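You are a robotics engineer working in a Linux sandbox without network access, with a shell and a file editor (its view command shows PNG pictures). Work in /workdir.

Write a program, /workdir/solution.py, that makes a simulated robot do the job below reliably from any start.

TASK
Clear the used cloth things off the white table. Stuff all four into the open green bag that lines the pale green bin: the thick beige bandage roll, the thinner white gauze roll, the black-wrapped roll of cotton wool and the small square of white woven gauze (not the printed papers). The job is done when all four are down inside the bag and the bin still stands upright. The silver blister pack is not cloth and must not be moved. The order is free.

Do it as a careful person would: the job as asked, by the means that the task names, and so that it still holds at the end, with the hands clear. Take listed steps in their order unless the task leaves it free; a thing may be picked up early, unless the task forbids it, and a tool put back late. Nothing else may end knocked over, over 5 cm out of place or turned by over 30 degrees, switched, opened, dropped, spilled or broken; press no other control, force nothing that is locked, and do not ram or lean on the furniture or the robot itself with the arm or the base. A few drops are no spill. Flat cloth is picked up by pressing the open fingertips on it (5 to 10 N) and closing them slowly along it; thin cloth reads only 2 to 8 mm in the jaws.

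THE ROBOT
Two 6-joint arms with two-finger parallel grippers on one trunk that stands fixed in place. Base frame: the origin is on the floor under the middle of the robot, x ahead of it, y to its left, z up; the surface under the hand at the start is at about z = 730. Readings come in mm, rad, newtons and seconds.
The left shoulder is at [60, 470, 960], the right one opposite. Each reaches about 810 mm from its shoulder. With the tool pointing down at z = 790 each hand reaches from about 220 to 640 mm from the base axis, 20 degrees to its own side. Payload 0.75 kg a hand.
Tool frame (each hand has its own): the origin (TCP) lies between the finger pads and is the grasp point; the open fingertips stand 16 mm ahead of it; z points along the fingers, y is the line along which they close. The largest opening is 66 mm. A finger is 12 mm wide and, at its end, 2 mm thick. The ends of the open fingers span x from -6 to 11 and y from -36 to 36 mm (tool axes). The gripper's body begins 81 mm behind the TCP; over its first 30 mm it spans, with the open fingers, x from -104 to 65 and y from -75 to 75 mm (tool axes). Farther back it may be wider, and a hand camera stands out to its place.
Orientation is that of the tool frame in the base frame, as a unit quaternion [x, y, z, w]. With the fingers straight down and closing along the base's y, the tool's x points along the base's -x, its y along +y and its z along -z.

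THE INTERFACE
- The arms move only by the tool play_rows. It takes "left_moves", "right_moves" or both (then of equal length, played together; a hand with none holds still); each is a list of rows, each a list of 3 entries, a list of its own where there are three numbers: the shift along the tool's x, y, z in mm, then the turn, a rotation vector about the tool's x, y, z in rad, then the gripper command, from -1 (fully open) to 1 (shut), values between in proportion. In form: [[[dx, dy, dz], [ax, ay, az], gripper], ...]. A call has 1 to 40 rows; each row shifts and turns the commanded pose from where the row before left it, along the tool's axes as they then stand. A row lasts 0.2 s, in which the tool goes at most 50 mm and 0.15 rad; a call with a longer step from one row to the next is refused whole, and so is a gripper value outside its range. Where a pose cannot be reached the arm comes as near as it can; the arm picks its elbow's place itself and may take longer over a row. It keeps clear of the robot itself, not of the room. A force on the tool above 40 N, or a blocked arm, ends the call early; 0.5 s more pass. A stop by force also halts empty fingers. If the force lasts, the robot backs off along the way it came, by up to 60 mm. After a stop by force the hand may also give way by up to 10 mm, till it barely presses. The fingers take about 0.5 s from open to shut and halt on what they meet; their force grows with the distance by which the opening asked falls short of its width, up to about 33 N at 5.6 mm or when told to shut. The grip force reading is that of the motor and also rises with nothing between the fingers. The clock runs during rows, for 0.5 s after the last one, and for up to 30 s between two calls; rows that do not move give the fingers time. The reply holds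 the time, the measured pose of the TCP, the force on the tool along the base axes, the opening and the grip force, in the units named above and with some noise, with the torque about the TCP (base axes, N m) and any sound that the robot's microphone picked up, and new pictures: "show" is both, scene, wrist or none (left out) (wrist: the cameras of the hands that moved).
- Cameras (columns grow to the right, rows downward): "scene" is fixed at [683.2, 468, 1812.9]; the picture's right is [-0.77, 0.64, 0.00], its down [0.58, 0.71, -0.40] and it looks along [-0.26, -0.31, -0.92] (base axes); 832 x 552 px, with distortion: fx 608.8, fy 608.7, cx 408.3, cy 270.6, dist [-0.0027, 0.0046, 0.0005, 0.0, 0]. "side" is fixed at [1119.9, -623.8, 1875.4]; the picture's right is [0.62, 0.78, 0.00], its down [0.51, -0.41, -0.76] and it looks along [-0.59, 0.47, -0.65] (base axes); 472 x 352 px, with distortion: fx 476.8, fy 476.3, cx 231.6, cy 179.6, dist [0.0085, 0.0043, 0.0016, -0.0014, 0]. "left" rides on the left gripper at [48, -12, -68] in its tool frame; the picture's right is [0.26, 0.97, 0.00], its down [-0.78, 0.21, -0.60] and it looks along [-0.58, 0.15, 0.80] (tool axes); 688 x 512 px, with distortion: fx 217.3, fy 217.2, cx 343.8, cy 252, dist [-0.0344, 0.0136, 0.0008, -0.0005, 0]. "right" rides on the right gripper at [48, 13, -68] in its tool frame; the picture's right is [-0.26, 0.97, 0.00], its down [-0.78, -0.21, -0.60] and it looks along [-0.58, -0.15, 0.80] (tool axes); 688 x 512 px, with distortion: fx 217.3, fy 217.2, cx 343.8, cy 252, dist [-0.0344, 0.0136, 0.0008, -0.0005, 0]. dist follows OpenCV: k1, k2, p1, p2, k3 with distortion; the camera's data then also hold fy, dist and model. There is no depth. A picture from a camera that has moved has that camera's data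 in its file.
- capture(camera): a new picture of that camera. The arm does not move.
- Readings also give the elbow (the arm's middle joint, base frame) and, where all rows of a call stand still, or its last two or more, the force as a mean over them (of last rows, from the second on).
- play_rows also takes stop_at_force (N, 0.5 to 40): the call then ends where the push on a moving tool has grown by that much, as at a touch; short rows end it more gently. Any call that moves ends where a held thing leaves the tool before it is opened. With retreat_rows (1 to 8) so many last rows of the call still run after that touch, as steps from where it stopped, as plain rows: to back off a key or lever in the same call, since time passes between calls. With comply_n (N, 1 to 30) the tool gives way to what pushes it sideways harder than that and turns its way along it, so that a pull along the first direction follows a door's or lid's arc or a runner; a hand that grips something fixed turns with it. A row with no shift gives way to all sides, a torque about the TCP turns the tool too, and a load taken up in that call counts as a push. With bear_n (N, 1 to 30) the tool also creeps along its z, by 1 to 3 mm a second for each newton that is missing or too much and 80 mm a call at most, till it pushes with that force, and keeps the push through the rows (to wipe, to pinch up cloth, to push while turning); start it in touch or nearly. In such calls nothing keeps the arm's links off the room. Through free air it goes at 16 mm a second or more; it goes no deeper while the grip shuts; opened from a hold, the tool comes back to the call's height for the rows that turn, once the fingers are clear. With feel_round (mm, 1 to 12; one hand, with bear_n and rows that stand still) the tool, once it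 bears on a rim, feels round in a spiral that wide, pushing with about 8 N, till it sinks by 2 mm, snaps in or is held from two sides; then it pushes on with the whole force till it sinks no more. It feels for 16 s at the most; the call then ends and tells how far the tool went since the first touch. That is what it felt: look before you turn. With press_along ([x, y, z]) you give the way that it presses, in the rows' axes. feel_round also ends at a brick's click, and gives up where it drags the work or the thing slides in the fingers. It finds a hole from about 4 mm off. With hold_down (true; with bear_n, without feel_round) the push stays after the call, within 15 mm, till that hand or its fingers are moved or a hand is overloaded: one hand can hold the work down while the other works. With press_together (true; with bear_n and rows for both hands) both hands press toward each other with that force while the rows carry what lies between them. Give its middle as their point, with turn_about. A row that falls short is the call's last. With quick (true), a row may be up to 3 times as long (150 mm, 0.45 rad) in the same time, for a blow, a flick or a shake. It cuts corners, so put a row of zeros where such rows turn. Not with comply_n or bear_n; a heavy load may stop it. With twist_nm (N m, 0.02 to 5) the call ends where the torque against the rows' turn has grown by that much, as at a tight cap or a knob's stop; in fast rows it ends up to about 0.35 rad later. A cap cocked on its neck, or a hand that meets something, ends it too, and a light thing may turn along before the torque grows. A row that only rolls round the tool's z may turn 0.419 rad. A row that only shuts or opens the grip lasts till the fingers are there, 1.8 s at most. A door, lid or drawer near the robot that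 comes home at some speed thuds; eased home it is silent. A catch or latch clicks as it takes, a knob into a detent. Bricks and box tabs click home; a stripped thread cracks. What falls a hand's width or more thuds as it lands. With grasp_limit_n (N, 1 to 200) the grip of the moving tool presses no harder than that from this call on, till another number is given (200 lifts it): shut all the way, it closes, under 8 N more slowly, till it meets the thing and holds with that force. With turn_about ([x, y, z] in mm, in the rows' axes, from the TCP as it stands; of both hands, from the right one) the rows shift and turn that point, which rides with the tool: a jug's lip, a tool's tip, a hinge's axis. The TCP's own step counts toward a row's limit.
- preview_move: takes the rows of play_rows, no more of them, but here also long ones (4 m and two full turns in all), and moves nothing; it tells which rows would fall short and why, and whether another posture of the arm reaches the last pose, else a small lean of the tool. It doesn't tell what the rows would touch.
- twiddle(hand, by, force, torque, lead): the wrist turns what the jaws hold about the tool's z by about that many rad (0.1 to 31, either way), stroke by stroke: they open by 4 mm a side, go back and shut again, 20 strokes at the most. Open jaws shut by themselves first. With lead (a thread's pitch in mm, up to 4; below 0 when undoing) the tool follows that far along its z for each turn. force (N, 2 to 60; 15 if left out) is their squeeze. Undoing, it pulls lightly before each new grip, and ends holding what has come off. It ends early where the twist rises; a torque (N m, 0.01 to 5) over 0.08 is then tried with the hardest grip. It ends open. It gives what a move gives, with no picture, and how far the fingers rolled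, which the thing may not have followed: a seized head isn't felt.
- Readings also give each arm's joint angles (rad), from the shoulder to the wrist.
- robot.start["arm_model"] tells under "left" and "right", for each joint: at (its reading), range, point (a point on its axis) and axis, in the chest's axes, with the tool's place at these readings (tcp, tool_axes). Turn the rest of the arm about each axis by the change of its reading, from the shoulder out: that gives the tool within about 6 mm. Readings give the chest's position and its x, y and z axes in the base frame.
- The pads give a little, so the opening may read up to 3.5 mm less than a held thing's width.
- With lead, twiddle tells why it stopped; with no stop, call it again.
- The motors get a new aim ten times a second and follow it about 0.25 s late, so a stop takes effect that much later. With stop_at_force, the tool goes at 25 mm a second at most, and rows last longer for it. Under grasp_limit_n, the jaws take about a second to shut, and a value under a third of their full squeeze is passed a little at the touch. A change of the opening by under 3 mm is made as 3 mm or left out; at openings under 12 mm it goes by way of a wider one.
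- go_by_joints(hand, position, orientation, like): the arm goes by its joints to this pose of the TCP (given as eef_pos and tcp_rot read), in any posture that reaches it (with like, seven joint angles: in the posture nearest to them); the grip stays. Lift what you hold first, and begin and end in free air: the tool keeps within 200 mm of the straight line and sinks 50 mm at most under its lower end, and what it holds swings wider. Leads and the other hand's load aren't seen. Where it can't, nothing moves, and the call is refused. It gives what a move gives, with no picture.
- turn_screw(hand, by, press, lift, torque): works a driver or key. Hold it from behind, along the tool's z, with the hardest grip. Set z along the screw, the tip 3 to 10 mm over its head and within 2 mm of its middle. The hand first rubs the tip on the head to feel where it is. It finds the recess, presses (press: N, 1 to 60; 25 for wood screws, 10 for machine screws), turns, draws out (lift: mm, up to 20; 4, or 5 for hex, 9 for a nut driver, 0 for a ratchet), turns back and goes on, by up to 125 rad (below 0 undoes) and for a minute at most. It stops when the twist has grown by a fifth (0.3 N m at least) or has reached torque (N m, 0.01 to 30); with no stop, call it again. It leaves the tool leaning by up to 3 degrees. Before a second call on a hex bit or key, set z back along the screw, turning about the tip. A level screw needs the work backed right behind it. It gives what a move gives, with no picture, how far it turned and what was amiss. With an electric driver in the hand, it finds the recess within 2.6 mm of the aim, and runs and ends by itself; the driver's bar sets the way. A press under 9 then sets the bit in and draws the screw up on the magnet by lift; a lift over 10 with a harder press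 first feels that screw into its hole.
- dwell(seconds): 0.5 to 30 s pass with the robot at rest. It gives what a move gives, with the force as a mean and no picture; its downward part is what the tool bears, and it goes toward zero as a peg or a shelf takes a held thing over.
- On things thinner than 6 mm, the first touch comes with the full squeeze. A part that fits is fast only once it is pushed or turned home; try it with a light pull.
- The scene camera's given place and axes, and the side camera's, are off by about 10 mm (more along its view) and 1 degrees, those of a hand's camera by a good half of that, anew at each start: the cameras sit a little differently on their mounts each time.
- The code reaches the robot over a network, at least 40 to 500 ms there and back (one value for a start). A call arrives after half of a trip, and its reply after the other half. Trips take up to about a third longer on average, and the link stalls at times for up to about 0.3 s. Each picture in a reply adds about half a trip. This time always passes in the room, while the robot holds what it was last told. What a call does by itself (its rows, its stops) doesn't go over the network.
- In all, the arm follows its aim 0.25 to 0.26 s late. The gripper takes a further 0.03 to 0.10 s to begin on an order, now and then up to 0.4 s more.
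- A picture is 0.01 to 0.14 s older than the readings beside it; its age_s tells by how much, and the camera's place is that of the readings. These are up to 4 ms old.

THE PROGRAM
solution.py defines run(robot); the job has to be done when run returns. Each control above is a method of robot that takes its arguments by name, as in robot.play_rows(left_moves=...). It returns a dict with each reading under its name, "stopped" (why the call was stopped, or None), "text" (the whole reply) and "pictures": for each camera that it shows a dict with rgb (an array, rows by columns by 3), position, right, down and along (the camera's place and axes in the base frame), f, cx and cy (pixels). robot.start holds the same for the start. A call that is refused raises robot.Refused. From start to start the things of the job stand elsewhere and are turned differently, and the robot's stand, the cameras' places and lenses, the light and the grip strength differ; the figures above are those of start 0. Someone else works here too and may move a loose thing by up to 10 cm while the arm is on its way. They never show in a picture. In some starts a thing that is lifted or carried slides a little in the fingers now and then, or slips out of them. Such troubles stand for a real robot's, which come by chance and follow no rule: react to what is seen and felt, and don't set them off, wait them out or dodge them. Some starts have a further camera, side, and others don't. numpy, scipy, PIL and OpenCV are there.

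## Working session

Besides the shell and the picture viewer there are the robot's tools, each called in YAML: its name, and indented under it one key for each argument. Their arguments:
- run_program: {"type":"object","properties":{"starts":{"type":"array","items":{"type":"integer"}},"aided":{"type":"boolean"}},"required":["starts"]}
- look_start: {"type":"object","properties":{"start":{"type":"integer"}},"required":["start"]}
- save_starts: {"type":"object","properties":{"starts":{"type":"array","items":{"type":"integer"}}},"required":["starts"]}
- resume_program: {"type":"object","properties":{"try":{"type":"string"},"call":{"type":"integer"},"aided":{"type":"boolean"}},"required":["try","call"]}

Start 0 reads:
clock: 0.0
left_eef_pos: [288.0, 207.0, 1178.3]
left_tcp_rot: [0.0, 1.0, 0.005, -0.003]
left_ft_force: [0.3, 0.1, -0.1]
left_wrist_torque: [0.02, 0.05, -0.03]
left_opening: 65.9
left_grasp_force: 0.1
left_joint angles: [0.857, 0.058, 0.0, 1.094, -0.002, 2.002, 0.855]
left_elbow: [109.8, 411.9, 1256.0]
right_eef_pos: [300.2, -470.6, 1157.6]
right_tcp_rot: [0.002, 1.0, -0.001, -0.003]
right_ft_force: [-0.1, 0.6, 0.0]
right_wrist_torque: [0.0, -0.01, 0.0]
right_opening: 65.9
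right_grasp_force: 0.1
right_joint angles: [0.0, -0.337, 0.0, 1.587, -0.002, 1.899, 0.0]
right_elbow: [17.0, -469.9, 1263.0]
chest position: [-0.1, -0.1, 960.2]
chest axes: [[1.0, 0.0, 0.0], [0.0, 1.0, 0.0], [0.0, 0.0, 1.0]]
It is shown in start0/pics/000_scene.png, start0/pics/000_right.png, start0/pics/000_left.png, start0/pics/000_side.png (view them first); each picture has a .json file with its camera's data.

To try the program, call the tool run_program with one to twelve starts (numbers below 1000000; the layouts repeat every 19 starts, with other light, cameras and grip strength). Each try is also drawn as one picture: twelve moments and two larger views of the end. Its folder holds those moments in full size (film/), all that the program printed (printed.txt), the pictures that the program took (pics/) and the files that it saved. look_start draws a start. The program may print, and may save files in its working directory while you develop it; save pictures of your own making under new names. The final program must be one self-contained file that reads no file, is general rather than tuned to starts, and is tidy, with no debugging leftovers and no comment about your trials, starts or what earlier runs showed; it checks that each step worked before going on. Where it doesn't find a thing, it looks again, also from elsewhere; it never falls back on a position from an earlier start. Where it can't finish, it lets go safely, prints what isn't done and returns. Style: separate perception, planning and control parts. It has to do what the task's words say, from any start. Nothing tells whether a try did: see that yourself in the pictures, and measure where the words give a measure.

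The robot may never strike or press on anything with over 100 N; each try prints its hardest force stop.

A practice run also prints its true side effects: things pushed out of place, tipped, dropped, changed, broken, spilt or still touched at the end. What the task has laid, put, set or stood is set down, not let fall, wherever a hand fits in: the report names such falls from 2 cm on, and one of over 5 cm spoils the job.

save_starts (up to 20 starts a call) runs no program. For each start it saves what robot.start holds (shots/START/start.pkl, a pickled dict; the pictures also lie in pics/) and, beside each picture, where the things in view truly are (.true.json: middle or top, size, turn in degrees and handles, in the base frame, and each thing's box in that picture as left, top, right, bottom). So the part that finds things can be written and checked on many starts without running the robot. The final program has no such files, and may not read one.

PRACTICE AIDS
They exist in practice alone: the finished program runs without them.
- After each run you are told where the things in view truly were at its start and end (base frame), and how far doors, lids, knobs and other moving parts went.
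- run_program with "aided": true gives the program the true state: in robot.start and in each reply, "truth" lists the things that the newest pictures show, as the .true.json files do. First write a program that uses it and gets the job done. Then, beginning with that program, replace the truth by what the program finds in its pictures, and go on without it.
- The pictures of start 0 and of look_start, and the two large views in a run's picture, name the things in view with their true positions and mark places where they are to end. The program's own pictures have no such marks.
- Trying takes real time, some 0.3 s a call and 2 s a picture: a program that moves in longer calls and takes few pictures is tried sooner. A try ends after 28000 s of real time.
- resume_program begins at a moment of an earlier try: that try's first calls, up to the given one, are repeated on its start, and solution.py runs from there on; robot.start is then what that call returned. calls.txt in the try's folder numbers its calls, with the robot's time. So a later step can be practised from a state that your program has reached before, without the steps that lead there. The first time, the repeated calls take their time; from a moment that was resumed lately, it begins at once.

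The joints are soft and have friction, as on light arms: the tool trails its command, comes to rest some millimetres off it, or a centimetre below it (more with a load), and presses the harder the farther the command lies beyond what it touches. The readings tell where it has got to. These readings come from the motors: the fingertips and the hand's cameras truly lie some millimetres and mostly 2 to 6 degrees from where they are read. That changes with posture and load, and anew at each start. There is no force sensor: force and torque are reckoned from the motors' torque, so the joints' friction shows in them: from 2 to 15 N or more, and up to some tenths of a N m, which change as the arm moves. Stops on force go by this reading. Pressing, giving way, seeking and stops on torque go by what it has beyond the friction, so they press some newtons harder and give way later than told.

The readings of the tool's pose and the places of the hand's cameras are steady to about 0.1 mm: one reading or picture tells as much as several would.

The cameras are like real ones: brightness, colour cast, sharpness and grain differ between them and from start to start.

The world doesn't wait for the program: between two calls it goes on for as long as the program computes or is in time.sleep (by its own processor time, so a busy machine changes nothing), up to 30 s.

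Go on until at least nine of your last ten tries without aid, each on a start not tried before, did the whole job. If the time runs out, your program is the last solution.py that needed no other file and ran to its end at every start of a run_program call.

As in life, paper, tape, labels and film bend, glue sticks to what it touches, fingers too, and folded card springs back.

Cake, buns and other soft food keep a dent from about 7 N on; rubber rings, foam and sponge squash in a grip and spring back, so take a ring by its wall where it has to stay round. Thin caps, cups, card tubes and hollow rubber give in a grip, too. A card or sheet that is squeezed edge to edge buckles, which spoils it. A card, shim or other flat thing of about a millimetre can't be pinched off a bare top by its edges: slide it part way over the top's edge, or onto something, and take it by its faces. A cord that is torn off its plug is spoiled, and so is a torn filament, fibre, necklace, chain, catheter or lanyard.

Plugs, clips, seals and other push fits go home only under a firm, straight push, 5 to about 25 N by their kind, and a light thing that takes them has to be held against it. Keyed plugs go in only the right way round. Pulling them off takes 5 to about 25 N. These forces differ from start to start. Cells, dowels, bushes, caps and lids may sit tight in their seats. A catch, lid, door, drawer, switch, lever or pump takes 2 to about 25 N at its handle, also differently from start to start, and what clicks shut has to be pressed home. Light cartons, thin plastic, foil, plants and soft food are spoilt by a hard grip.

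```bash
cd /workdir; ls -laR . | head -50; cat start0/pics/*.json; nproc; free -g; python3 -c "import numpy, scipy, cv2, PIL, sys; print(sys.version, numpy.__version__, scipy.__version__, cv2.__version__)"; pip list 2>/dev/null
```

```text
.:
total 16
drwxr-xr-x  4 agent agent 4096 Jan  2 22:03 .
drwxr-xr-x 22 root  root  4096 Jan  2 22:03 ..
drwxr-xr-x  2 agent agent 4096 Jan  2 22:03 pics
drwxr-xr-x  3 agent agent 4096 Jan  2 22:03 start0

./pics:
total 8
drwxr-xr-x 2 agent agent 4096 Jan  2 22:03 .
drwxr-xr-x 4 agent agent 4096 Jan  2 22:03 ..

./start0:
total 12
drwxr-xr-x 3 agent agent 4096 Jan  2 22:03 .
drwxr-xr-x 4 agent agent 4096 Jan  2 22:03 ..
drwxr-xr-x 2 agent agent 4096 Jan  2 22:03 pics

./start0/pics:
total 1764
drwxr-xr-x 2 agent agent   4096 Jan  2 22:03 .
drwxr-xr-x 3 agent agent   4096 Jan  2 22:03 ..
-rw-r--r-- 1 agent agent    274 Jan  1  1970 000_left.json
-rw-r--r-- 1 agent agent 469462 Jan  1  1970 000_left.png
-rw-r--r-- 1 agent agent    278 Jan  1  1970 000_right.json
-rw-r--r-- 1 agent agent 424006 Jan  1  1970 000_right.png
-rw-r--r-- 1 agent agent    270 Jan  1  1970 000_scene.json
-rw-r--r-- 1 agent agent 622821 Jan  1  1970 000_scene.png
-rw-r--r-- 1 agent agent    274 Jan  1  1970 000_side.json
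-rw-r--r-- 1 agent agent 256479 Jan  1  1970 000_side.png
{"position": [241.4, 193.5, 1246.8], "right": [-0.256, 0.9666, 0.0122], "down": [0.7793, 0.1989, 0.5942], "along": [0.5719, 0.1617, -0.8042], "f": 217.3, "cx": 343.8, "cy": 252.0, "fy": 217.2, "dist": [-0.0344, 0.0136, 0.0008, -0.0005, 0], "model": "radial", "age_s": 0.096}{"position": [253.1, -457.9, 1224.6], "right": [0.2587, 0.9659, -0.0026], "down": [0.7795, -0.2071, 0.5913], "along": [0.5706, -0.1549, -0.8064], "f": 217.3, "cx": 343.8, "cy": 252.0, "fy": 217.2, "dist": [-0.0344, 0.0136, 0.0008, -0.0005, 0], "model": "radial", "age_s": 0.123}{"position": [683.2, 468.0, 1812.9], "right": [-0.7711, 0.6367, 0.0], "down": [0.5829, 0.706, -0.4023], "along": [-0.2561, -0.3102, -0.9155], "f": 608.8, "cx": 408.3, "cy": 270.6, "fy": 608.7, "dist": [-0.0027, 0.0046, 0.0005, 0.0, 0], "model": "radial", "age_s": 0.094}{"position": [1119.9, -623.8, 1875.4], "right": [0.6201, 0.7845, 0.0], "down": [0.5132, -0.4056, -0.7564], "along": [-0.5934, 0.469, -0.6541], "f": 476.8, "cx": 231.6, "cy": 179.6, "fy": 476.3, "dist": [0.0085, 0.0043, 0.0016, -0.0014, 0], "model": "radial", "age_s": 0.099}2
               total        used        free      shared  buff/cache   available
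Mem:               3           0           3           0           0           3
Swap:              0           0           0
3.13.15 (main, Aug  5 2026, 12:25:43) [GCC 15.3.0] 2.3.5 1.16.1 4.12.0
```

View /workdir/start0/pics/000_scene.png

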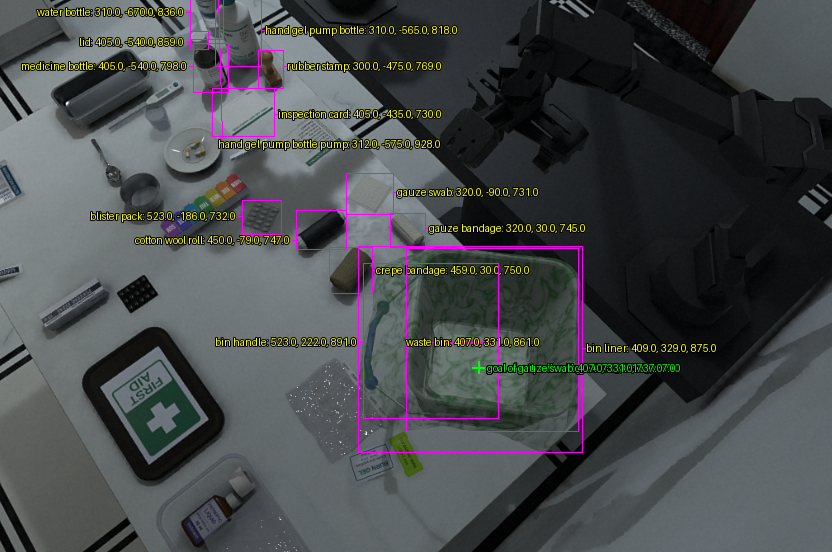

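View /workdir/start0/pics/000_right.png

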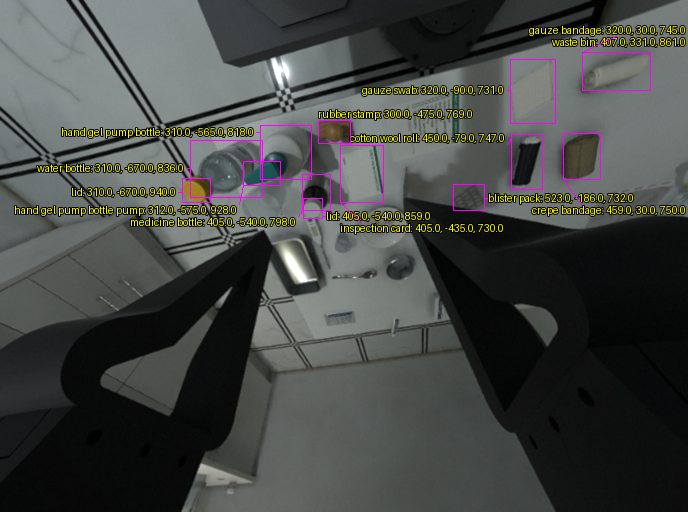

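View /workdir/start0/pics/000_left.png

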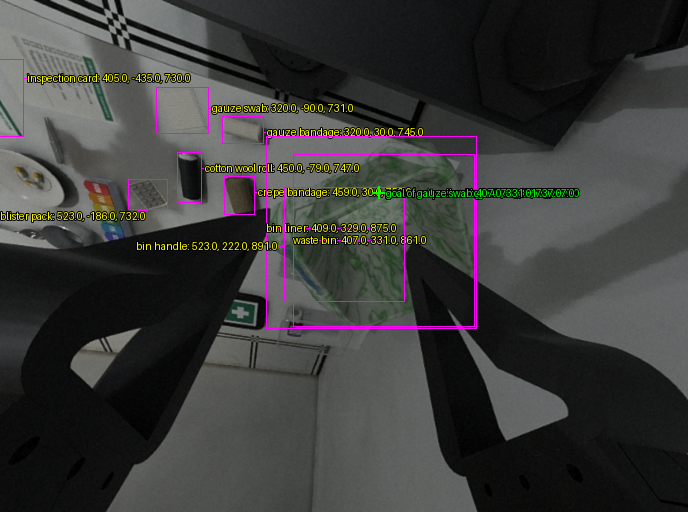

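View /workdir/start0/pics/000_side.png

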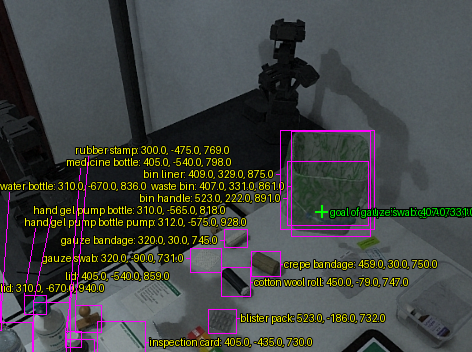

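save_starts:
  starts: [0,1,2,3,4,5,6,7,8,9,10,11,12,13,14,15,16,17,18]

```text
shots/0: start.pkl, pics/000_scene.true.json, pics/000_right.true.json, pics/000_left.true.json, pics/000_side.true.json
shots/1: start.pkl, pics/000_scene.true.json, pics/000_right.true.json, pics/000_left.true.json, pics/000_side.true.json
shots/2: start.pkl, pics/000_scene.true.json, pics/000_right.true.json, pics/000_left.true.json, pics/000_side.true.json
shots/3: start.pkl, pics/000_scene.true.json, pics/000_right.true.json, pics/000_left.true.json, pics/000_side.true.json
shots/4: start.pkl, pics/000_scene.true.json, pics/000_right.true.json, pics/000_left.true.json, pics/000_side.true.json
shots/5: start.pkl, pics/000_scene.true.json, pics/000_right.true.json, pics/000_left.true.json, pics/000_side.true.json
shots/6: start.pkl, pics/000_scene.true.json, pics/000_right.true.json, pics/000_left.true.json, pics/000_side.true.json
shots/7: start.pkl, pics/000_scene.true.json, pics/000_right.true.json, pics/000_left.true.json, pics/000_side.true.json
shots/8: start.pkl, pics/000_scene.true.json, pics/000_right.true.json, pics/000_left.true.json, pics/000_side.true.json
shots/9: start.pkl, pics/000_scene.true.json, pics/000_right.true.json, pics/000_left.true.json, pics/000_side.true.json
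shots/10: start.pkl, pics/000_scene.true.json, pics/000_right.true.json, pics/000_left.true.json, pics/000_side.true.json
shots/11: start.pkl, pics/000_scene.true.json, pics/000_right.true.json, pics/000_left.true.json, pics/000_side.true.json
shots/12: start.pkl, pics/000_scene.true.json, pics/000_right.true.json, pics/000_left.true.json, pics/000_side.true.json
shots/13: start.pkl, pics/000_scene.true.json, pics/000_right.true.json, pics/000_left.true.json, pics/000_side.true.json
shots/14: start.pkl, pics/000_scene.true.json, pics/000_right.true.json, pics/000_left.true.json, pics/000_side.true.json
shots/15: start.pkl, pics/000_scene.true.json, pics/000_right.true.json, pics/000_left.true.json, pics/000_side.true.json
shots/16: start.pkl, pics/000_scene.true.json, pics/000_right.true.json, pics/000_left.true.json, pics/000_side.true.json
shots/17: start.pkl, pics/000_scene.true.json, pics/000_right.true.json, pics/000_left.true.json, pics/000_side.true.json
shots/18: start.pkl, pics/000_scene.true.json, pics/000_right.true.json, pics/000_left.true.json, pics/000_side.true.json
```

```bash
cd /workdir; ls -R shots/0; cat shots/0/pics/000_scene.true.json; echo; python3 -c "
import pickle
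d=pickle.load(open('shots/0/start.pkl','rb'))
for k,v in d.items():
    if k=='pictures':
        for c,p in v.items():
            print(c,{a:(b if a!='rgb' else b.shape) for a,b in p.items()})
    else: print(k,repr(v))
"
```

```text
shots/0:
pics
start.pkl

shots/0/pics:
000_left.json
000_left.png
000_left.true.json
000_right.json
000_right.png
000_right.true.json
000_scene.json
000_scene.png
000_scene.true.json
000_side.json
000_side.png
000_side.true.json
{"time_s": 0.0, "things": [{"name": "blister pack", "centre": [523.0, -186.0, 732.0], "size": [64.0, 59.0, 4.0], "yaw": -150.0, "tilt": 0, "foot_top_z": [730.0, 734.0], "box": [242, 200, 281, 234]}, {"name": "crepe bandage", "centre": [459.0, 30.0, 750.0], "corners": [[491.0, 61.0, 751.0], [417.0, 38.0, 752.0], [429.0, -1.0, 754.0], [503.0, 23.0, 751.0]], "top_z": 773.0, "box": [329, 247, 372, 293]}, {"name": "waste bin", "centre": [407.0, 331.0, 861.0], "size": [230.0, 230.0, 262.0], "yaw": -47.0, "tilt": 0, "foot_top_z": [730.0, 992.0], "box": [406, 248, 578, 431]}, {"name": "gauze bandage", "centre": [320.0, 30.0, 745.0], "corners": [[332.0, 65.0, 741.0], [306.0, 65.0, 748.0], [307.0, -5.0, 741.0], [333.0, -5.0, 741.0]], "top_z": 759.0, "box": [390, 213, 425, 247]}, {"name": "cotton wool roll", "centre": [450.0, -79.0, 747.0], "corners": [[500.0, -67.0, 749.0], [399.0, -68.0, 743.0], [400.0, -93.0, 749.0], [495.0, -96.0, 745.0]], "top_z": 762.0, "box": [296, 210, 346, 249]}, {"name": "gauze swab", "centre": [320.0, -90.0, 731.0], "corners": [[340.0, -45.0, 731.0], [275.0, -70.0, 731.0], [300.0, -135.0, 731.0], [365.0, -110.0, 731.0]], "top_z": 731.0, "own_corners": [[300.0, -135.0, 731.0], [365.0, -110.0, 731.0], [340.0, -45.0, 731.0], [275.0, -70.0, 731.0]], "lies_open": 1.0, "box": [346, 173, 393, 214]}, {"name":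 "hand gel pump bottle pump", "centre": [312.0, -575.0, 928.0], "handles": [[310.0, -565.0, 935.0]], "moves": "slides", "axis": [0.0, 0.0, -1.0], "now": -0.0, "shut_open": [0.0, 13.0], "box": [218, -13, 227, -6]}, {"name": "lid", "centre": [310.0, -670.0, 940.0], "size": [32.0, 32.0, 13.0], "yaw": 100.0, "tilt": 0, "foot_top_z": [933.0, 946.0]}, {"name": "lid", "centre": [405.0, -540.0, 859.0], "size": [33.0, 33.0, 20.0], "yaw": 80.0, "tilt": 0, "foot_top_z": [849.0, 869.0], "box": [190, 31, 208, 49]}, {"name": "bin liner", "centre": [409.0, 329.0, 875.0], "corners": [[429.0, 506.0, 863.0], [234.0, 339.0, 877.0], [441.0, 118.0, 888.0], [617.0, 300.0, 883.0]], "top_z": 992.0, "box": [358, 246, 582, 452]}, {"name": "hand gel pump bottle", "centre": [310.0, -565.0, 818.0], "size": [72.0, 72.0, 177.0], "yaw": 100.0, "tilt": 0, "foot_top_z": [730.0, 907.0], "box": [215, -11, 261, 66]}, {"name": "bin handle", "centre": [523.0, 222.0, 891.0], "handles": [[542.0, 207.0, 882.0]], "moves": "turns", "axis": [-0.73, -0.68, 0.0], "pivot": [407.0, 331.0, 952.0], "now": -0.0, "shut_open": [0.0, 220.0], "box": [363, 263, 498, 418]}, {"name": "medicine bottle", "centre": [405.0, -540.0, 798.0], "size": [54.0, 54.0, 136.0], "yaw": 80.0, "tilt": 0, "foot_top_z": [730.0, 866.0], "box": [193, 43, 228, 92]}, {"name": "water bottle", "centre": [310.0, -670.0, 836.0], "size": [64.0, 64.0, 213.0], "yaw": 100.0, "tilt": 0, "foot_top_z": [730.0, 943.0], "box": [190, -13, 223, 39]}, {"name": "rubber stamp", "centre": [300.0, -475.0, 769.0], "size": [62.0, 32.0, 78.0], "yaw": 80.0, "tilt": 0, "foot_top_z": [730.0, 808.0], "handles": [[300.0, -475.0, 791.0]], "box": [258, 50, 283, 88]}, {"name": "inspection card", "centre": [405.0, -435.0, 730.0], "corners": [[458.0, -392.0, 730.0], [348.0, -398.0, 730.0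], [352.0, -478.0, 730.0], [462.0, -472.0, 730.0]], "top_z": 731.0, "own_corners": [[352.0, -478.0, 730.0], [462.0, -472.0, 730.0], [458.0, -392.0, 730.0], [348.0, -398.0, 730.0]], "lies_open": 1.0, "box": [212, 88, 274, 136]}]}
stopped None
text 'clock: 0.0\nleft_eef_pos: [288.0, 207.0, 1178.3]\nleft_tcp_rot: [0.0, 1.0, 0.005, -0.003]\nleft_ft_force: [0.3, 0.1, -0.1]\nleft_wrist_torque: [0.02, 0.05, -0.03]\nleft_opening: 65.9\nleft_grasp_force: 0.1\nleft_joint angles: [0.857, 0.058, 0.0, 1.094, -0.002, 2.002, 0.855]\nleft_elbow: [109.8, 411.9, 1256.0]\nright_eef_pos: [300.2, -470.6, 1157.6]\nright_tcp_rot: [0.002, 1.0, -0.001, -0.003]\nright_ft_force: [-0.1, 0.6, 0.0]\nright_wrist_torque: [0.0, -0.01, 0.0]\nright_opening: 65.9\nright_grasp_force: 0.1\nright_joint angles: [0.0, -0.337, 0.0, 1.587, -0.002, 1.899, 0.0]\nright_elbow: [17.0, -469.9, 1263.0]\nchest position: [-0.1, -0.1, 960.2]\nchest axes: [[1.0, 0.0, 0.0], [0.0, 1.0, 0.0], [0.0, 0.0, 1.0]]'
clock 0.0
left_eef_pos [288.0, 207.0, 1178.3]
left_tcp_rot [0.0, 1.0, 0.005, -0.003]
left_ft_force [0.3, 0.1, -0.1]
left_wrist_torque [0.02, 0.05, -0.03]
left_opening 65.9
left_grasp_force 0.1
left_joint angles [0.857, 0.058, 0.0, 1.094, -0.002, 2.002, 0.855]
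left_elbow [109.8, 411.9, 1256.0]
right_eef_pos [300.2, -470.6, 1157.6]
right_tcp_rot [0.002, 1.0, -0.001, -0.003]
right_ft_force [-0.1, 0.6, 0.0]
right_wrist_torque [0.0, -0.01, 0.0]
right_opening 65.9
right_grasp_force 0.1
right_joint angles [0.0, -0.337, 0.0, 1.587, -0.002, 1.899, 0.0]
right_elbow [17.0, -469.9, 1263.0]
chest position [-0.1, -0.1, 960.2]
chest axes [[1.0, 0.0, 0.0], [0.0, 1.0, 0.0], [0.0, 0.0, 1.0]]
scene {'position': array([ 683.2,  468. , 1812.9]), 'right': array([-0.7711,  0.6367,  0.    ]), 'down': array([ 0.5829,  0.706 , -0.4023]), 'along': array([-0.2561, -0.3102, -0.9155]), 'f': 608.8, 'cx': 408.3, 'cy': 270.6, 'fy': 608.7, 'dist': array([-0.0027,  0.0046,  0.0005,  0.    ,  0.    ]), 'model': 'radial', 'age_s': 0.094, 'rgb': (552, 832, 3)}
right {'position': array([ 253.1, -457.9, 1224.6]), 'right': array([ 0.2587,  0.9659, -0.0026]), 'down': array([ 0.7795, -0.2071,  0.5913]), 'along': array([ 0.5706, -0.1549, -0.8064]), 'f': 217.3, 'cx': 343.8, 'cy': 252.0, 'fy': 217.2, 'dist': array([-0.0344,  0.0136,  0.0008, -0.0005,  0.    ]), 'model': 'radial', 'age_s': 0.123, 'rgb': (512, 688, 3)}
left {'position': array([ 241.4,  193.5, 1246.8]), 'right': array([-0.256 ,  0.9666,  0.0122]), 'down': array([0.7793, 0.1989, 0.5942]), 'along': array([ 0.5719,  0.1617, -0.8042]), 'f': 217.3, 'cx': 343.8, 'cy': 252.0, 'fy': 217.2, 'dist': array([-0.0344,  0.0136,  0.0008, -0.0005,  0.    ]), 'model': 'radial', 'age_s': 0.096, 'rgb': (512, 688, 3)}
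side {'position': array([1119.9, -623.8, 1875.4]), 'right': array([0.6201, 0.7845, 0.    ]), 'down': array([ 0.5132, -0.4056, -0.7564]), 'along': array([-0.5934,  0.469 , -0.6541]), 'f': 476.8, 'cx': 231.6, 'cy': 179.6, 'fy': 476.3, 'dist': array([ 0.0085,  0.0043,  0.0016, -0.0014,  0.    ]), 'model': 'radial', 'age_s': 0.099, 'rgb': (352, 472, 3)}
arm_model {'left': {'at': [0.85748, 0.05672, 0.0, 1.09502, -0.0014, 2.00259, 0.85539], 'range': [[-3.05433, 3.05433], [-1.81514, 1.22173], [0.0, 0.0], [0.03491, 3.10669], [-3.05433, 3.05433], [-1.8326, 2.19911], [-3.05433, 3.05433]], 'point': [[60.0, 470.0, -48.0], [60.0, 470.0, 0.0], [60.0, 470.0, 0.0], [110.0, 412.2, 296.1], [229.6, 274.0, 377.5], [289.4, 205.0, 418.2], [288.6, 206.1, 313.5]], 'axis': [[0.0, 0.0, -1.0], [0.7561, 0.6544, 0.0], [0.0, 0.0, 0.0], [0.7561, 0.6544, 0.0], [-0.5978, 0.6907, -0.4069], [0.7558, 0.6549, 0.0013], [0.0073, -0.0104, 0.9999]], 'slides': [False, False, False, False, False, False, False], 'tcp': [288.0, 207.0, 218.5], 'tool_axes': [[-1.0, 0.0005, 0.0065], [0.0006, 0.9999, 0.0104], [-0.0065, 0.0104, -0.9999]]}, 'right': {'at': [-0.00087, -0.33702, 0.0, 1.5872, -0.00157, 1.89944, 0.00087], 'range': [[-3.05433, 3.05433], [-1.81514, 1.22173], [0.0, 0.0], [0.03491, 3.10669], [-3.05433, 3.05433], [-1.8326, 2.19911], [-3.05433, 3.05433]], 'point': [[60.0, -470.0, -48.1], [60.0, -470.0, 0.0], [60.0, -470.0, 0.0], [17.0, -470.0, 302.8], [206.8, -470.1, 365.8], [301.7, -470.2, 397.3], [300.9, -470.4, 292.6]], 'axis': [[0.0, 0.0, 1.0], [0.0008, 1.0, 0.0], [0.0, 0.0, 0.0], [0.0008, 1.0, 0.0], [0.9491, -0.0008, 0.315], [0.0013, 1.0, -0.0015], [-0.0081, -0.0015, -1.0]], 'slides': [False, False, False, False, False, False, False], 'tcp': [300.2, -470.5, 197.6], 'tool_axes': [[-1.0, 0.0029, 0.0073], [0.0029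, 1.0, -0.0015], [-0.0073, -0.0015, -1.0]]}}
```

```bash
cd /workdir; cat > summ.py <<'E'
import pickle,json,glob,sys,os
import numpy as np
for s in sorted(int(x) for x in os.listdir('shots')):
    if len(sys.argv)>1 and s<int(sys.argv[1]): continue
    d=pickle.load(open(f'shots/{s}/start.pkl','rb'))
    T={}
    for f in glob.glob(f'shots/{s}/pics/*.true.json'):
        for t in json.load(open(f))['things']: T[t['name']]=t
    print('==',s,list(d['pictures']),d['left_eef_pos'],d['right_eef_pos'],d['chest position'],d['pictures']['scene']['position'],d['pictures']['scene']['rgb'].shape)
    for n in ['crepe bandage','gauze bandage','cotton wool roll','gauze swab','blister pack','waste bin','bin liner','bin handle']:
        t=T.get(n)
        if not t: print('  ',n,'--');continue
        if 'corners' in t:
            c=np.array(t['corners']);a=c[1]-c[0];b=c[2]-c[1]
            if np.linalg.norm(a)<np.linalg.norm(b):a,b=b,a
            print('  ',n,t['centre'],'L %.0f W %.0f ang %.0f top %.0f'%(np.linalg.norm(a[:2]),np.linalg.norm(b[:2]),np.degrees(np.arctan2(a[1],a[0]))%180,t['top_z']))
        else: print('  ',n,t['centre'],t.get('size'),t.get('yaw'),t.get('foot_top_z'),t.get('now'))
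    print('   others',[n for n in T if n not in ['crepe bandage','gauze bandage','cotton wool roll','gauze swab','blister pack','waste bin','bin liner','bin handle']])
E
python3 summ.py
```

```text
== 0 ['scene', 'right', 'left', 'side'] [288.0, 207.0, 1178.3] [300.2, -470.6, 1157.6] [-0.1, -0.1, 960.2] [ 683.2  468.  1812.9] (552, 832, 3)
   crepe bandage [459.0, 30.0, 750.0] L 77 W 41 ang 17 top 773
   gauze bandage [320.0, 30.0, 745.0] L 70 W 26 ang 91 top 759
   cotton wool roll [450.0, -79.0, 747.0] L 101 W 25 ang 1 top 762
   gauze swab [320.0, -90.0, 731.0] L 70 W 70 ang 21 top 731
   blister pack [523.0, -186.0, 732.0] [64.0, 59.0, 4.0] -150.0 [730.0, 734.0] None
   waste bin [407.0, 331.0, 861.0] [230.0, 230.0, 262.0] -47.0 [730.0, 992.0] None
   bin liner [409.0, 329.0, 875.0] L 303 W 257 ang 133 top 992
   bin handle [523.0, 222.0, 891.0] None None None -0.0
   others ['hand gel pump bottle pump', 'lid', 'hand gel pump bottle', 'medicine bottle', 'water bottle', 'rubber stamp', 'inspection card']
== 1 ['scene', 'right', 'left', 'side'] [301.8, 290.7, 1179.0] [300.1, -470.5, 1157.3] [-0.1, -0.3, 959.9] [ 775.4  530.  1751.7] (552, 832, 3)
   crepe bandage [509.0, 80.0, 750.0] L 77 W 41 ang 17 top 773
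   gauze bandage [370.0, 80.0, 745.0] L 70 W 26 ang 91 top 759
   cotton wool roll [500.0, -29.0, 747.0] L 101 W 25 ang 1 top 762
   gauze swab [370.0, -40.0, 731.0] L 70 W 70 ang 21 top 731
   blister pack [441.0, -115.0, 732.0] [64.0, 59.0, 4.0] 85.0 [730.0, 734.0] None
   waste bin [445.0, 374.0, 861.0] [230.0, 230.0, 262.0] -104.0 [730.0, 992.0] None
   bin liner [444.0, 372.0, 875.0] L 303 W 254 ang 76 top 992
   bin handle [417.0, 217.0, 891.0] None None None -0.0
   others ['hand gel pump bottle pump', 'lid', 'hand gel pump bottle', 'water bottle', 'medicine bottle', 'rubber stamp', 'tumbler']
== 2 ['scene', 'right', 'left', 'side'] [304.2, 287.8, 1179.4] [300.0, -469.3, 1157.9] [0.0, 0.1, 960.1] [ 620.1 -642.4 1691.8] (552, 832, 3)
   crepe bandage [509.0, 80.0, 750.0] L 77 W 41 ang 17 top 773
   gauze bandage [370.0, 80.0, 745.0] L 70 W 26 ang 91 top 759
   cotton wool roll [500.0, -29.0, 747.0] L 101 W 25 ang 1 top 762
   gauze swab [370.0, -40.0, 731.0] L 70 W 70 ang 21 top 731
   blister pack [447.0, -91.0, 732.0] [64.0, 59.0, 4.0] -178.0 [730.0, 734.0] None
   waste bin [424.0, 342.0, 861.0] [230.0, 230.0, 262.0] 150.0 [730.0, 992.0] None
   bin liner [422.0, 343.0, 875.0] L 278 W 254 ang 150 top 992
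   bin handle [281.0, 411.0, 891.0] None None None -0.0
   others ['hand gel pump bottle pump', 'lid', 'hand gel pump bottle', 'water bottle', 'medicine bottle', 'rubber stamp', 'tumbler']
== 3 ['scene', 'right', 'left', 'side'] [304.1, 182.8, 1179.1] [300.3, -469.6, 1158.3] [-0.0, 0.0, 959.9] [1088.4  213.2 1470.8] (552, 832, 3)
   crepe bandage [459.0, 30.0, 750.0] L 77 W 41 ang 17 top 773
   gauze bandage [320.0, 30.0, 745.0] L 70 W 26 ang 91 top 759
   cotton wool roll [450.0, -79.0, 747.0] L 101 W 25 ang 1 top 762
   gauze swab [320.0, -90.0, 731.0] L 70 W 70 ang 21 top 731
   blister pack [465.0, -138.0, 732.0] [64.0, 59.0, 4.0] 2.0 [730.0, 734.0] None
   waste bin [414.0, 229.0, 861.0] [230.0, 230.0, 262.0] 69.0 [730.0, 992.0] None
   bin liner [415.0, 231.0, 875.0] L 305 W 245 ang 68 top 992
   bin handle [461.0, 381.0, 891.0] None None None -0.0
   others ['hand gel pump bottle pump', 'lid', 'hand gel pump bottle', 'medicine bottle', 'water bottle', 'rubber stamp', 'inspection card']
== 4 ['scene', 'right', 'left', 'side'] [299.1, 293.3, 1179.6] [300.4, -469.8, 1157.4] [-0.0, -0.1, 960.0] [1089.3  442.  2005.8] (552, 832, 3)
   crepe bandage [509.0, 80.0, 750.0] L 77 W 41 ang 17 top 773
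   gauze bandage [370.0, 80.0, 745.0] L 70 W 26 ang 91 top 759
   cotton wool roll [500.0, -29.0, 747.0] L 101 W 25 ang 1 top 762
   gauze swab [370.0, -40.0, 731.0] L 70 W 70 ang 21 top 731
   blister pack [623.0, -149.0, 732.0] [64.0, 59.0, 4.0] 179.0 [730.0, 734.0] None
   waste bin [470.0, 323.0, 861.0] [230.0, 230.0, 262.0] 4.0 [730.0, 992.0] None
   bin liner [472.0, 323.0, 875.0] L 279 W 256 ang 3 top 992
   bin handle [628.0, 345.0, 891.0] None None None -0.0
   others ['hand gel pump bottle pump', 'lid', 'hand gel pump bottle', 'water bottle', 'medicine bottle', 'rubber stamp', 'tumbler']
== 5 ['scene', 'right', 'left', 'side'] [267.9, 231.8, 1179.4] [300.3, -470.1, 1158.1] [0.1, 0.1, 960.3] [ 844.6  471.3 1720.9] (552, 832, 3)
   crepe bandage [459.0, 80.0, 750.0] L 77 W 41 ang 17 top 773
   gauze bandage [320.0, 80.0, 745.0] L 70 W 26 ang 91 top 759
   cotton wool roll [450.0, -29.0, 747.0] L 101 W 25 ang 1 top 762
   gauze swab [320.0, -40.0, 731.0] L 70 W 70 ang 21 top 731
   blister pack [412.0, -93.0, 732.0] [64.0, 59.0, 4.0] 35.0 [730.0, 734.0] None
   waste bin [414.0, 369.0, 861.0] [230.0, 230.0, 262.0] -16.0 [730.0, 992.0] None
   bin liner [416.0, 368.0, 875.0] L 303 W 245 ang 164 top 992
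   bin handle [570.0, 337.0, 891.0] None None None -0.0
   others ['hand gel pump bottle pump', 'lid', 'hand gel pump bottle', 'water bottle', 'medicine bottle', 'rubber stamp', 'tumbler']
== 6 ['scene', 'right', 'left', 'side'] [310.8, 280.0, 1179.8] [300.3, -469.8, 1157.5] [-0.1, 0.0, 959.9] [ 972.4  287.  1754.4] (552, 832, 3)
   crepe bandage [559.0, 80.0, 750.0] L 77 W 41 ang 17 top 773
   gauze bandage [420.0, 80.0, 745.0] L 70 W 26 ang 91 top 759
   cotton wool roll [550.0, -29.0, 747.0] L 101 W 25 ang 1 top 762
   gauze swab [420.0, -40.0, 731.0] L 70 W 70 ang 21 top 731
   blister pack [572.0, -146.0, 732.0] [64.0, 59.0, 4.0] 171.0 [730.0, 734.0] None
   waste bin [519.0, 334.0, 861.0] [230.0, 230.0, 262.0] 10.0 [730.0, 992.0] None
   bin liner [521.0, 334.0, 875.0] L 278 W 256 ang 10 top 992
   bin handle --
   others ['hand gel pump bottle pump', 'lid', 'hand gel pump bottle', 'water bottle', 'rubber stamp', 'medicine bottle']
== 7 ['scene', 'right', 'left', 'side'] [266.1, 234.7, 1178.6] [300.3, -470.3, 1157.8] [-0.1, -0.2, 959.9] [ 851.9 -671.7 1530.8] (552, 832, 3)
   crepe bandage [559.0, 80.0, 750.0] L 77 W 41 ang 17 top 773
   gauze bandage [420.0, 80.0, 745.0] L 70 W 26 ang 91 top 759
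   cotton wool roll [550.0, -29.0, 747.0] L 101 W 25 ang 1 top 762
   gauze swab [420.0, -40.0, 731.0] L 70 W 70 ang 21 top 731
   blister pack [500.0, -115.0, 732.0] [64.0, 59.0, 4.0] -132.0 [730.0, 734.0] None
   waste bin [499.0, 325.0, 861.0] [230.0, 230.0, 262.0] 176.0 [730.0, 992.0] None
   bin liner [497.0, 325.0, 875.0] L 293 W 237 ang 173 top 992
   bin handle [340.0, 325.0, 891.0] None None None -0.0
   others ['hand gel pump bottle pump', 'lid', 'hand gel pump bottle', 'water bottle', 'rubber stamp', 'medicine bottle']
== 8 ['scene', 'right', 'left', 'side'] [309.9, 281.8, 1179.3] [299.9, -469.8, 1157.9] [-0.1, -0.0, 960.1] [ 996.1  556.6 1506.9] (552, 832, 3)
   crepe bandage [509.0, 80.0, 750.0] L 77 W 41 ang 17 top 773
   gauze bandage [370.0, 80.0, 745.0] L 70 W 26 ang 91 top 759
   cotton wool roll [500.0, -29.0, 747.0] L 101 W 25 ang 1 top 762
   gauze swab [370.0, -40.0, 731.0] L 70 W 70 ang 21 top 731
   blister pack [533.0, -109.0, 732.0] [64.0, 59.0, 4.0] 119.0 [730.0, 734.0] None
   waste bin [404.0, 372.0, 861.0] [230.0, 230.0, 262.0] 164.0 [730.0, 992.0] None
   bin liner [402.0, 373.0, 875.0] L 289 W 254 ang 166 top 992
   bin handle [248.0, 403.0, 891.0] None None None -0.0
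   others ['hand gel pump bottle pump', 'lid', 'hand gel pump bottle', 'water bottle', 'medicine bottle', 'rubber stamp', 'tumbler']
== 9 ['scene', 'right', 'left', 'side'] [284.3, 211.0, 1178.8] [300.1, -470.0, 1157.1] [-0.0, 0.1, 959.9] [1080.3  -75.4 1669.3] (552, 832, 3)
   crepe bandage [509.0, 80.0, 750.0] L 77 W 41 ang 17 top 773
   gauze bandage [370.0, 80.0, 745.0] L 70 W 26 ang 91 top 759
   cotton wool roll [500.0, -29.0, 747.0] L 101 W 25 ang 1 top 762
   gauze swab [370.0, -40.0, 731.0] L 70 W 70 ang 21 top 731
   blister pack [514.0, -119.0, 732.0] [64.0, 59.0, 4.0] 156.0 [730.0, 734.0] None
   waste bin [425.0, 364.0, 861.0] [230.0, 230.0, 262.0] -159.0 [730.0, 992.0] None
   bin liner [423.0, 363.0, 875.0] L 303 W 252 ang 22 top 992
   bin handle [281.0, 295.0, 891.0] None None None -0.0
   others ['hand gel pump bottle pump', 'lid', 'hand gel pump bottle', 'water bottle', 'medicine bottle', 'rubber stamp', 'tumbler']
== 10 ['scene', 'right', 'left', 'side'] [306.9, 285.3, 1179.5] [300.4, -470.2, 1157.4] [0.1, 0.1, 959.8] [  -5.6 -543.9 1724.9] (552, 832, 3)
   crepe bandage [509.0, 80.0, 750.0] L 77 W 41 ang 17 top 773
   gauze bandage [370.0, 80.0, 745.0] L 70 W 26 ang 91 top 759
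   cotton wool roll [500.0, -29.0, 747.0] L 101 W 25 ang 1 top 762
   gauze swab [370.0, -40.0, 731.0] L 70 W 70 ang 21 top 731
   blister pack [492.0, -164.0, 732.0] [64.0, 59.0, 4.0] 138.0 [730.0, 734.0] None
   waste bin [430.0, 284.0, 861.0] [230.0, 230.0, 262.0] -36.0 [730.0, 992.0] None
   bin liner [432.0, 283.0, 875.0] L 302 W 254 ang 144 top 992
   bin handle [565.0, 199.0, 891.0] None None None -0.0
   others ['hand gel pump bottle pump', 'lid', 'hand gel pump bottle', 'water bottle', 'medicine bottle', 'rubber stamp', 'tumbler']
== 11 ['scene', 'right', 'left', 'side'] [287.9, 303.4, 1179.1] [300.5, -469.5, 1157.2] [-0.1, -0.1, 960.1] [-256.6  317.8 1667.3] (552, 832, 3)
   crepe bandage [509.0, 130.0, 750.0] L 77 W 41 ang 17 top 773
   gauze bandage [370.0, 130.0, 745.0] L 70 W 26 ang 91 top 759
   cotton wool roll [500.0, 21.0, 747.0] L 101 W 25 ang 1 top 762
   gauze swab [370.0, 10.0, 731.0] L 70 W 70 ang 21 top 732
   blister pack [440.0, -34.0, 732.0] [64.0, 59.0, 4.0] 13.0 [730.0, 734.0] None
   waste bin [442.0, 338.0, 861.0] [230.0, 230.0, 262.0] -92.0 [730.0, 992.0] None
   bin liner [442.0, 336.0, 875.0] L 303 W 237 ang 88 top 992
   bin handle [447.0, 179.0, 891.0] None None None -0.0
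   others ['hand gel pump bottle pump', 'lid', 'water bottle', 'hand gel pump bottle', 'medicine bottle', 'rubber stamp', 'tumbler']
== 12 ['scene', 'right', 'left', 'side'] [305.2, 286.7, 1178.8] [300.4, -470.2, 1157.9] [0.1, -0.2, 960.0] [ 618.   552.4 1826.6] (552, 832, 3)
   crepe bandage [509.0, 80.0, 750.0] L 77 W 41 ang 17 top 773
   gauze bandage [370.0, 80.0, 745.0] L 70 W 26 ang 91 top 759
   cotton wool roll [500.0, -29.0, 747.0] L 101 W 25 ang 1 top 762
   gauze swab [370.0, -40.0, 731.0] L 70 W 70 ang 21 top 731
   blister pack [450.0, -98.0, 732.0] [64.0, 59.0, 4.0] -162.0 [730.0, 734.0] None
   waste bin [432.0, 369.0, 861.0] [230.0, 230.0, 262.0] 52.0 [730.0, 992.0] None
   bin liner [433.0, 371.0, 875.0] L 294 W 254 ang 49 top 992
   bin handle [521.0, 501.0, 891.0] None None None -0.0
   others ['hand gel pump bottle pump', 'lid', 'hand gel pump bottle', 'water bottle', 'medicine bottle', 'rubber stamp', 'tumbler']
== 13 ['scene', 'right', 'left', 'side'] [274.0, 224.8, 1178.8] [300.4, -470.2, 1157.4] [0.1, -0.1, 960.2] [1052.  -129.6 1629.5] (552, 832, 3)
   crepe bandage [509.0, 80.0, 750.0] L 77 W 41 ang 17 top 773
   gauze bandage [370.0, 80.0, 745.0] L 70 W 26 ang 91 top 759
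   cotton wool roll [500.0, -29.0, 747.0] L 101 W 25 ang 1 top 762
   gauze swab [370.0, -40.0, 731.0] L 70 W 70 ang 21 top 731
   blister pack [421.0, -130.0, 732.0] [64.0, 59.0, 4.0] 2.0 [730.0, 734.0] None
   waste bin [392.0, 350.0, 861.0] [230.0, 230.0, 262.0] -87.0 [730.0, 992.0] None
   bin liner [392.0, 348.0, 875.0] L 302 W 256 ang 93 top 992
   bin handle [411.0, 192.0, 891.0] None None None -0.0
   others ['hand gel pump bottle pump', 'lid', 'hand gel pump bottle', 'water bottle', 'medicine bottle', 'rubber stamp', 'tumbler']
== 14 ['scene', 'right', 'left', 'side'] [305.6, 286.6, 1179.8] [300.2, -470.2, 1157.9] [0.0, -0.0, 960.2] [1113.7  -69.3 1579. ] (552, 832, 3)
   crepe bandage [509.0, 80.0, 750.0] L 77 W 41 ang 17 top 773
   gauze bandage [370.0, 80.0, 745.0] L 70 W 26 ang 91 top 759
   cotton wool roll [500.0, -29.0, 747.0] L 101 W 25 ang 1 top 762
   gauze swab [370.0, -40.0, 731.0] L 70 W 70 ang 21 top 731
   blister pack [511.0, -129.0, 732.0] [64.0, 59.0, 4.0] 142.0 [730.0, 734.0] None
   waste bin [431.0, 273.0, 861.0] [230.0, 230.0, 262.0] -27.0 [730.0, 992.0] None
   bin liner [433.0, 272.0, 875.0] L 303 W 256 ang 154 top 992
   bin handle [578.0, 212.0, 891.0] None None None -0.0
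   others ['hand gel pump bottle pump', 'lid', 'hand gel pump bottle', 'water bottle', 'medicine bottle', 'rubber stamp', 'tumbler']
== 15 ['scene', 'right', 'left', 'side'] [311.8, 279.6, 1179.3] [300.2, -470.9, 1158.0] [-0.1, -0.1, 960.0] [1093.1 -291.8 1587.6] (552, 832, 3)
   crepe bandage [509.0, 80.0, 750.0] L 77 W 41 ang 17 top 773
   gauze bandage [370.0, 80.0, 745.0] L 70 W 26 ang 91 top 759
   cotton wool roll [500.0, -29.0, 747.0] L 101 W 25 ang 1 top 762
   gauze swab [370.0, -40.0, 731.0] L 70 W 70 ang 21 top 731
   blister pack [508.0, -224.0, 732.0] [64.0, 59.0, 4.0] 177.0 [730.0, 734.0] None
   waste bin [416.0, 379.0, 861.0] [230.0, 230.0, 262.0] 28.0 [730.0, 992.0] None
   bin liner [418.0, 380.0, 875.0] L 278 W 256 ang 28 top 992
   bin handle [551.0, 463.0, 891.0] None None None -0.0
   others ['hand gel pump bottle pump', 'lid', 'hand gel pump bottle', 'water bottle', 'medicine bottle', 'rubber stamp', 'tumbler']
== 16 ['scene', 'right', 'left', 'side'] [285.4, 211.0, 1178.6] [300.0, -469.7, 1157.5] [0.2, 0.1, 960.0] [ 885.7  450.5 1757.9] (552, 832, 3)
   crepe bandage [559.0, 80.0, 750.0] L 77 W 41 ang 17 top 773
   gauze bandage [420.0, 80.0, 745.0] L 70 W 26 ang 91 top 759
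   cotton wool roll [550.0, -29.0, 747.0] L 101 W 25 ang 1 top 762
   gauze swab [420.0, -40.0, 731.0] L 70 W 70 ang 21 top 731
   blister pack [633.0, -121.0, 732.0] [64.0, 59.0, 4.0] 87.0 [730.0, 734.0] None
   waste bin [507.0, 333.0, 861.0] [230.0, 230.0, 262.0] 153.0 [730.0, 992.0] None
   bin liner [505.0, 334.0, 875.0] L 279 W 254 ang 152 top 992
   bin handle [361.0, 396.0, 891.0] None None None -0.0
   others ['hand gel pump bottle pump', 'lid', 'hand gel pump bottle', 'water bottle', 'rubber stamp', 'medicine bottle']
== 17 ['scene', 'right', 'left', 'side'] [276.7, 222.3, 1178.8] [300.1, -470.4, 1157.9] [-0.1, 0.2, 960.0] [1079.7  549.9 2039. ] (552, 832, 3)
   crepe bandage [509.0, 80.0, 750.0] L 77 W 41 ang 17 top 773
   gauze bandage [370.0, 80.0, 745.0] L 70 W 26 ang 91 top 759
   cotton wool roll [500.0, -29.0, 747.0] L 101 W 25 ang 1 top 762
   gauze swab [370.0, -40.0, 731.0] L 70 W 70 ang 21 top 731
   blister pack [556.0, -101.0, 732.0] [64.0, 59.0, 4.0] 122.0 [730.0, 734.0] None
   waste bin [474.0, 377.0, 861.0] [230.0, 230.0, 262.0] 161.0 [730.0, 992.0] None
   bin liner [472.0, 378.0, 875.0] L 295 W 237 ang 157 top 992
   bin handle [320.0, 419.0, 891.0] None None None -0.0
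   others ['hand gel pump bottle pump', 'lid', 'hand gel pump bottle', 'water bottle', 'medicine bottle', 'rubber stamp', 'tumbler']
== 18 ['scene', 'right', 'left', 'side'] [291.8, 202.0, 1179.5] [300.1, -470.0, 1158.1] [0.1, 0.1, 960.0] [ 942.9  368.9 1640.6] (552, 832, 3)
   crepe bandage [559.0, 80.0, 750.0] L 77 W 41 ang 17 top 773
   gauze bandage [420.0, 80.0, 745.0] L 70 W 26 ang 91 top 759
   cotton wool roll [550.0, -29.0, 747.0] L 101 W 25 ang 1 top 762
   gauze swab [420.0, -40.0, 731.0] L 70 W 70 ang 21 top 731
   blister pack [533.0, -98.0, 732.0] [64.0, 59.0, 4.0] -95.0 [730.0, 734.0] None
   waste bin [444.0, 279.0, 861.0] [230.0, 230.0, 262.0] 81.0 [730.0, 992.0] None
   bin liner [444.0, 281.0, 875.0] L 278 W 256 ang 81 top 992
   bin handle [457.0, 438.0, 891.0] None None None -0.0
   others ['hand gel pump bottle pump', 'lid', 'hand gel pump bottle', 'water bottle', 'rubber stamp', 'medicine bottle']
```

```bash
cd /workdir; mkdir -p v; cat > mont.py <<'E'
import pickle,sys,cv2,numpy as np
cam=sys.argv[1]; out=sys.argv[2]; ss=[int(x) for x in sys.argv[3:]]
ims=[]
for s in ss:
    d=pickle.load(open(f'shots/{s}/start.pkl','rb'))
    im=d['pictures'][cam]['rgb'][:,:,::-1].copy()
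    cv2.putText(im,str(s),(10,30),0,1,(0,255,255),2)
    ims.append(im)
while len(ims)%2: ims.append(ims[0]*0)
cv2.imwrite(out,np.vstack([np.hstack(ims[i:i+2]) for i in range(0,len(ims),2)]))
E
python3 mont.py scene v/a.png 0 1 2 3 4 5; python3 mont.py scene v/b.png 6 7 8 9 10 11;python3 mont.py scene v/c.png 12 13 14 15 16 17
```

```text
(no output)
```

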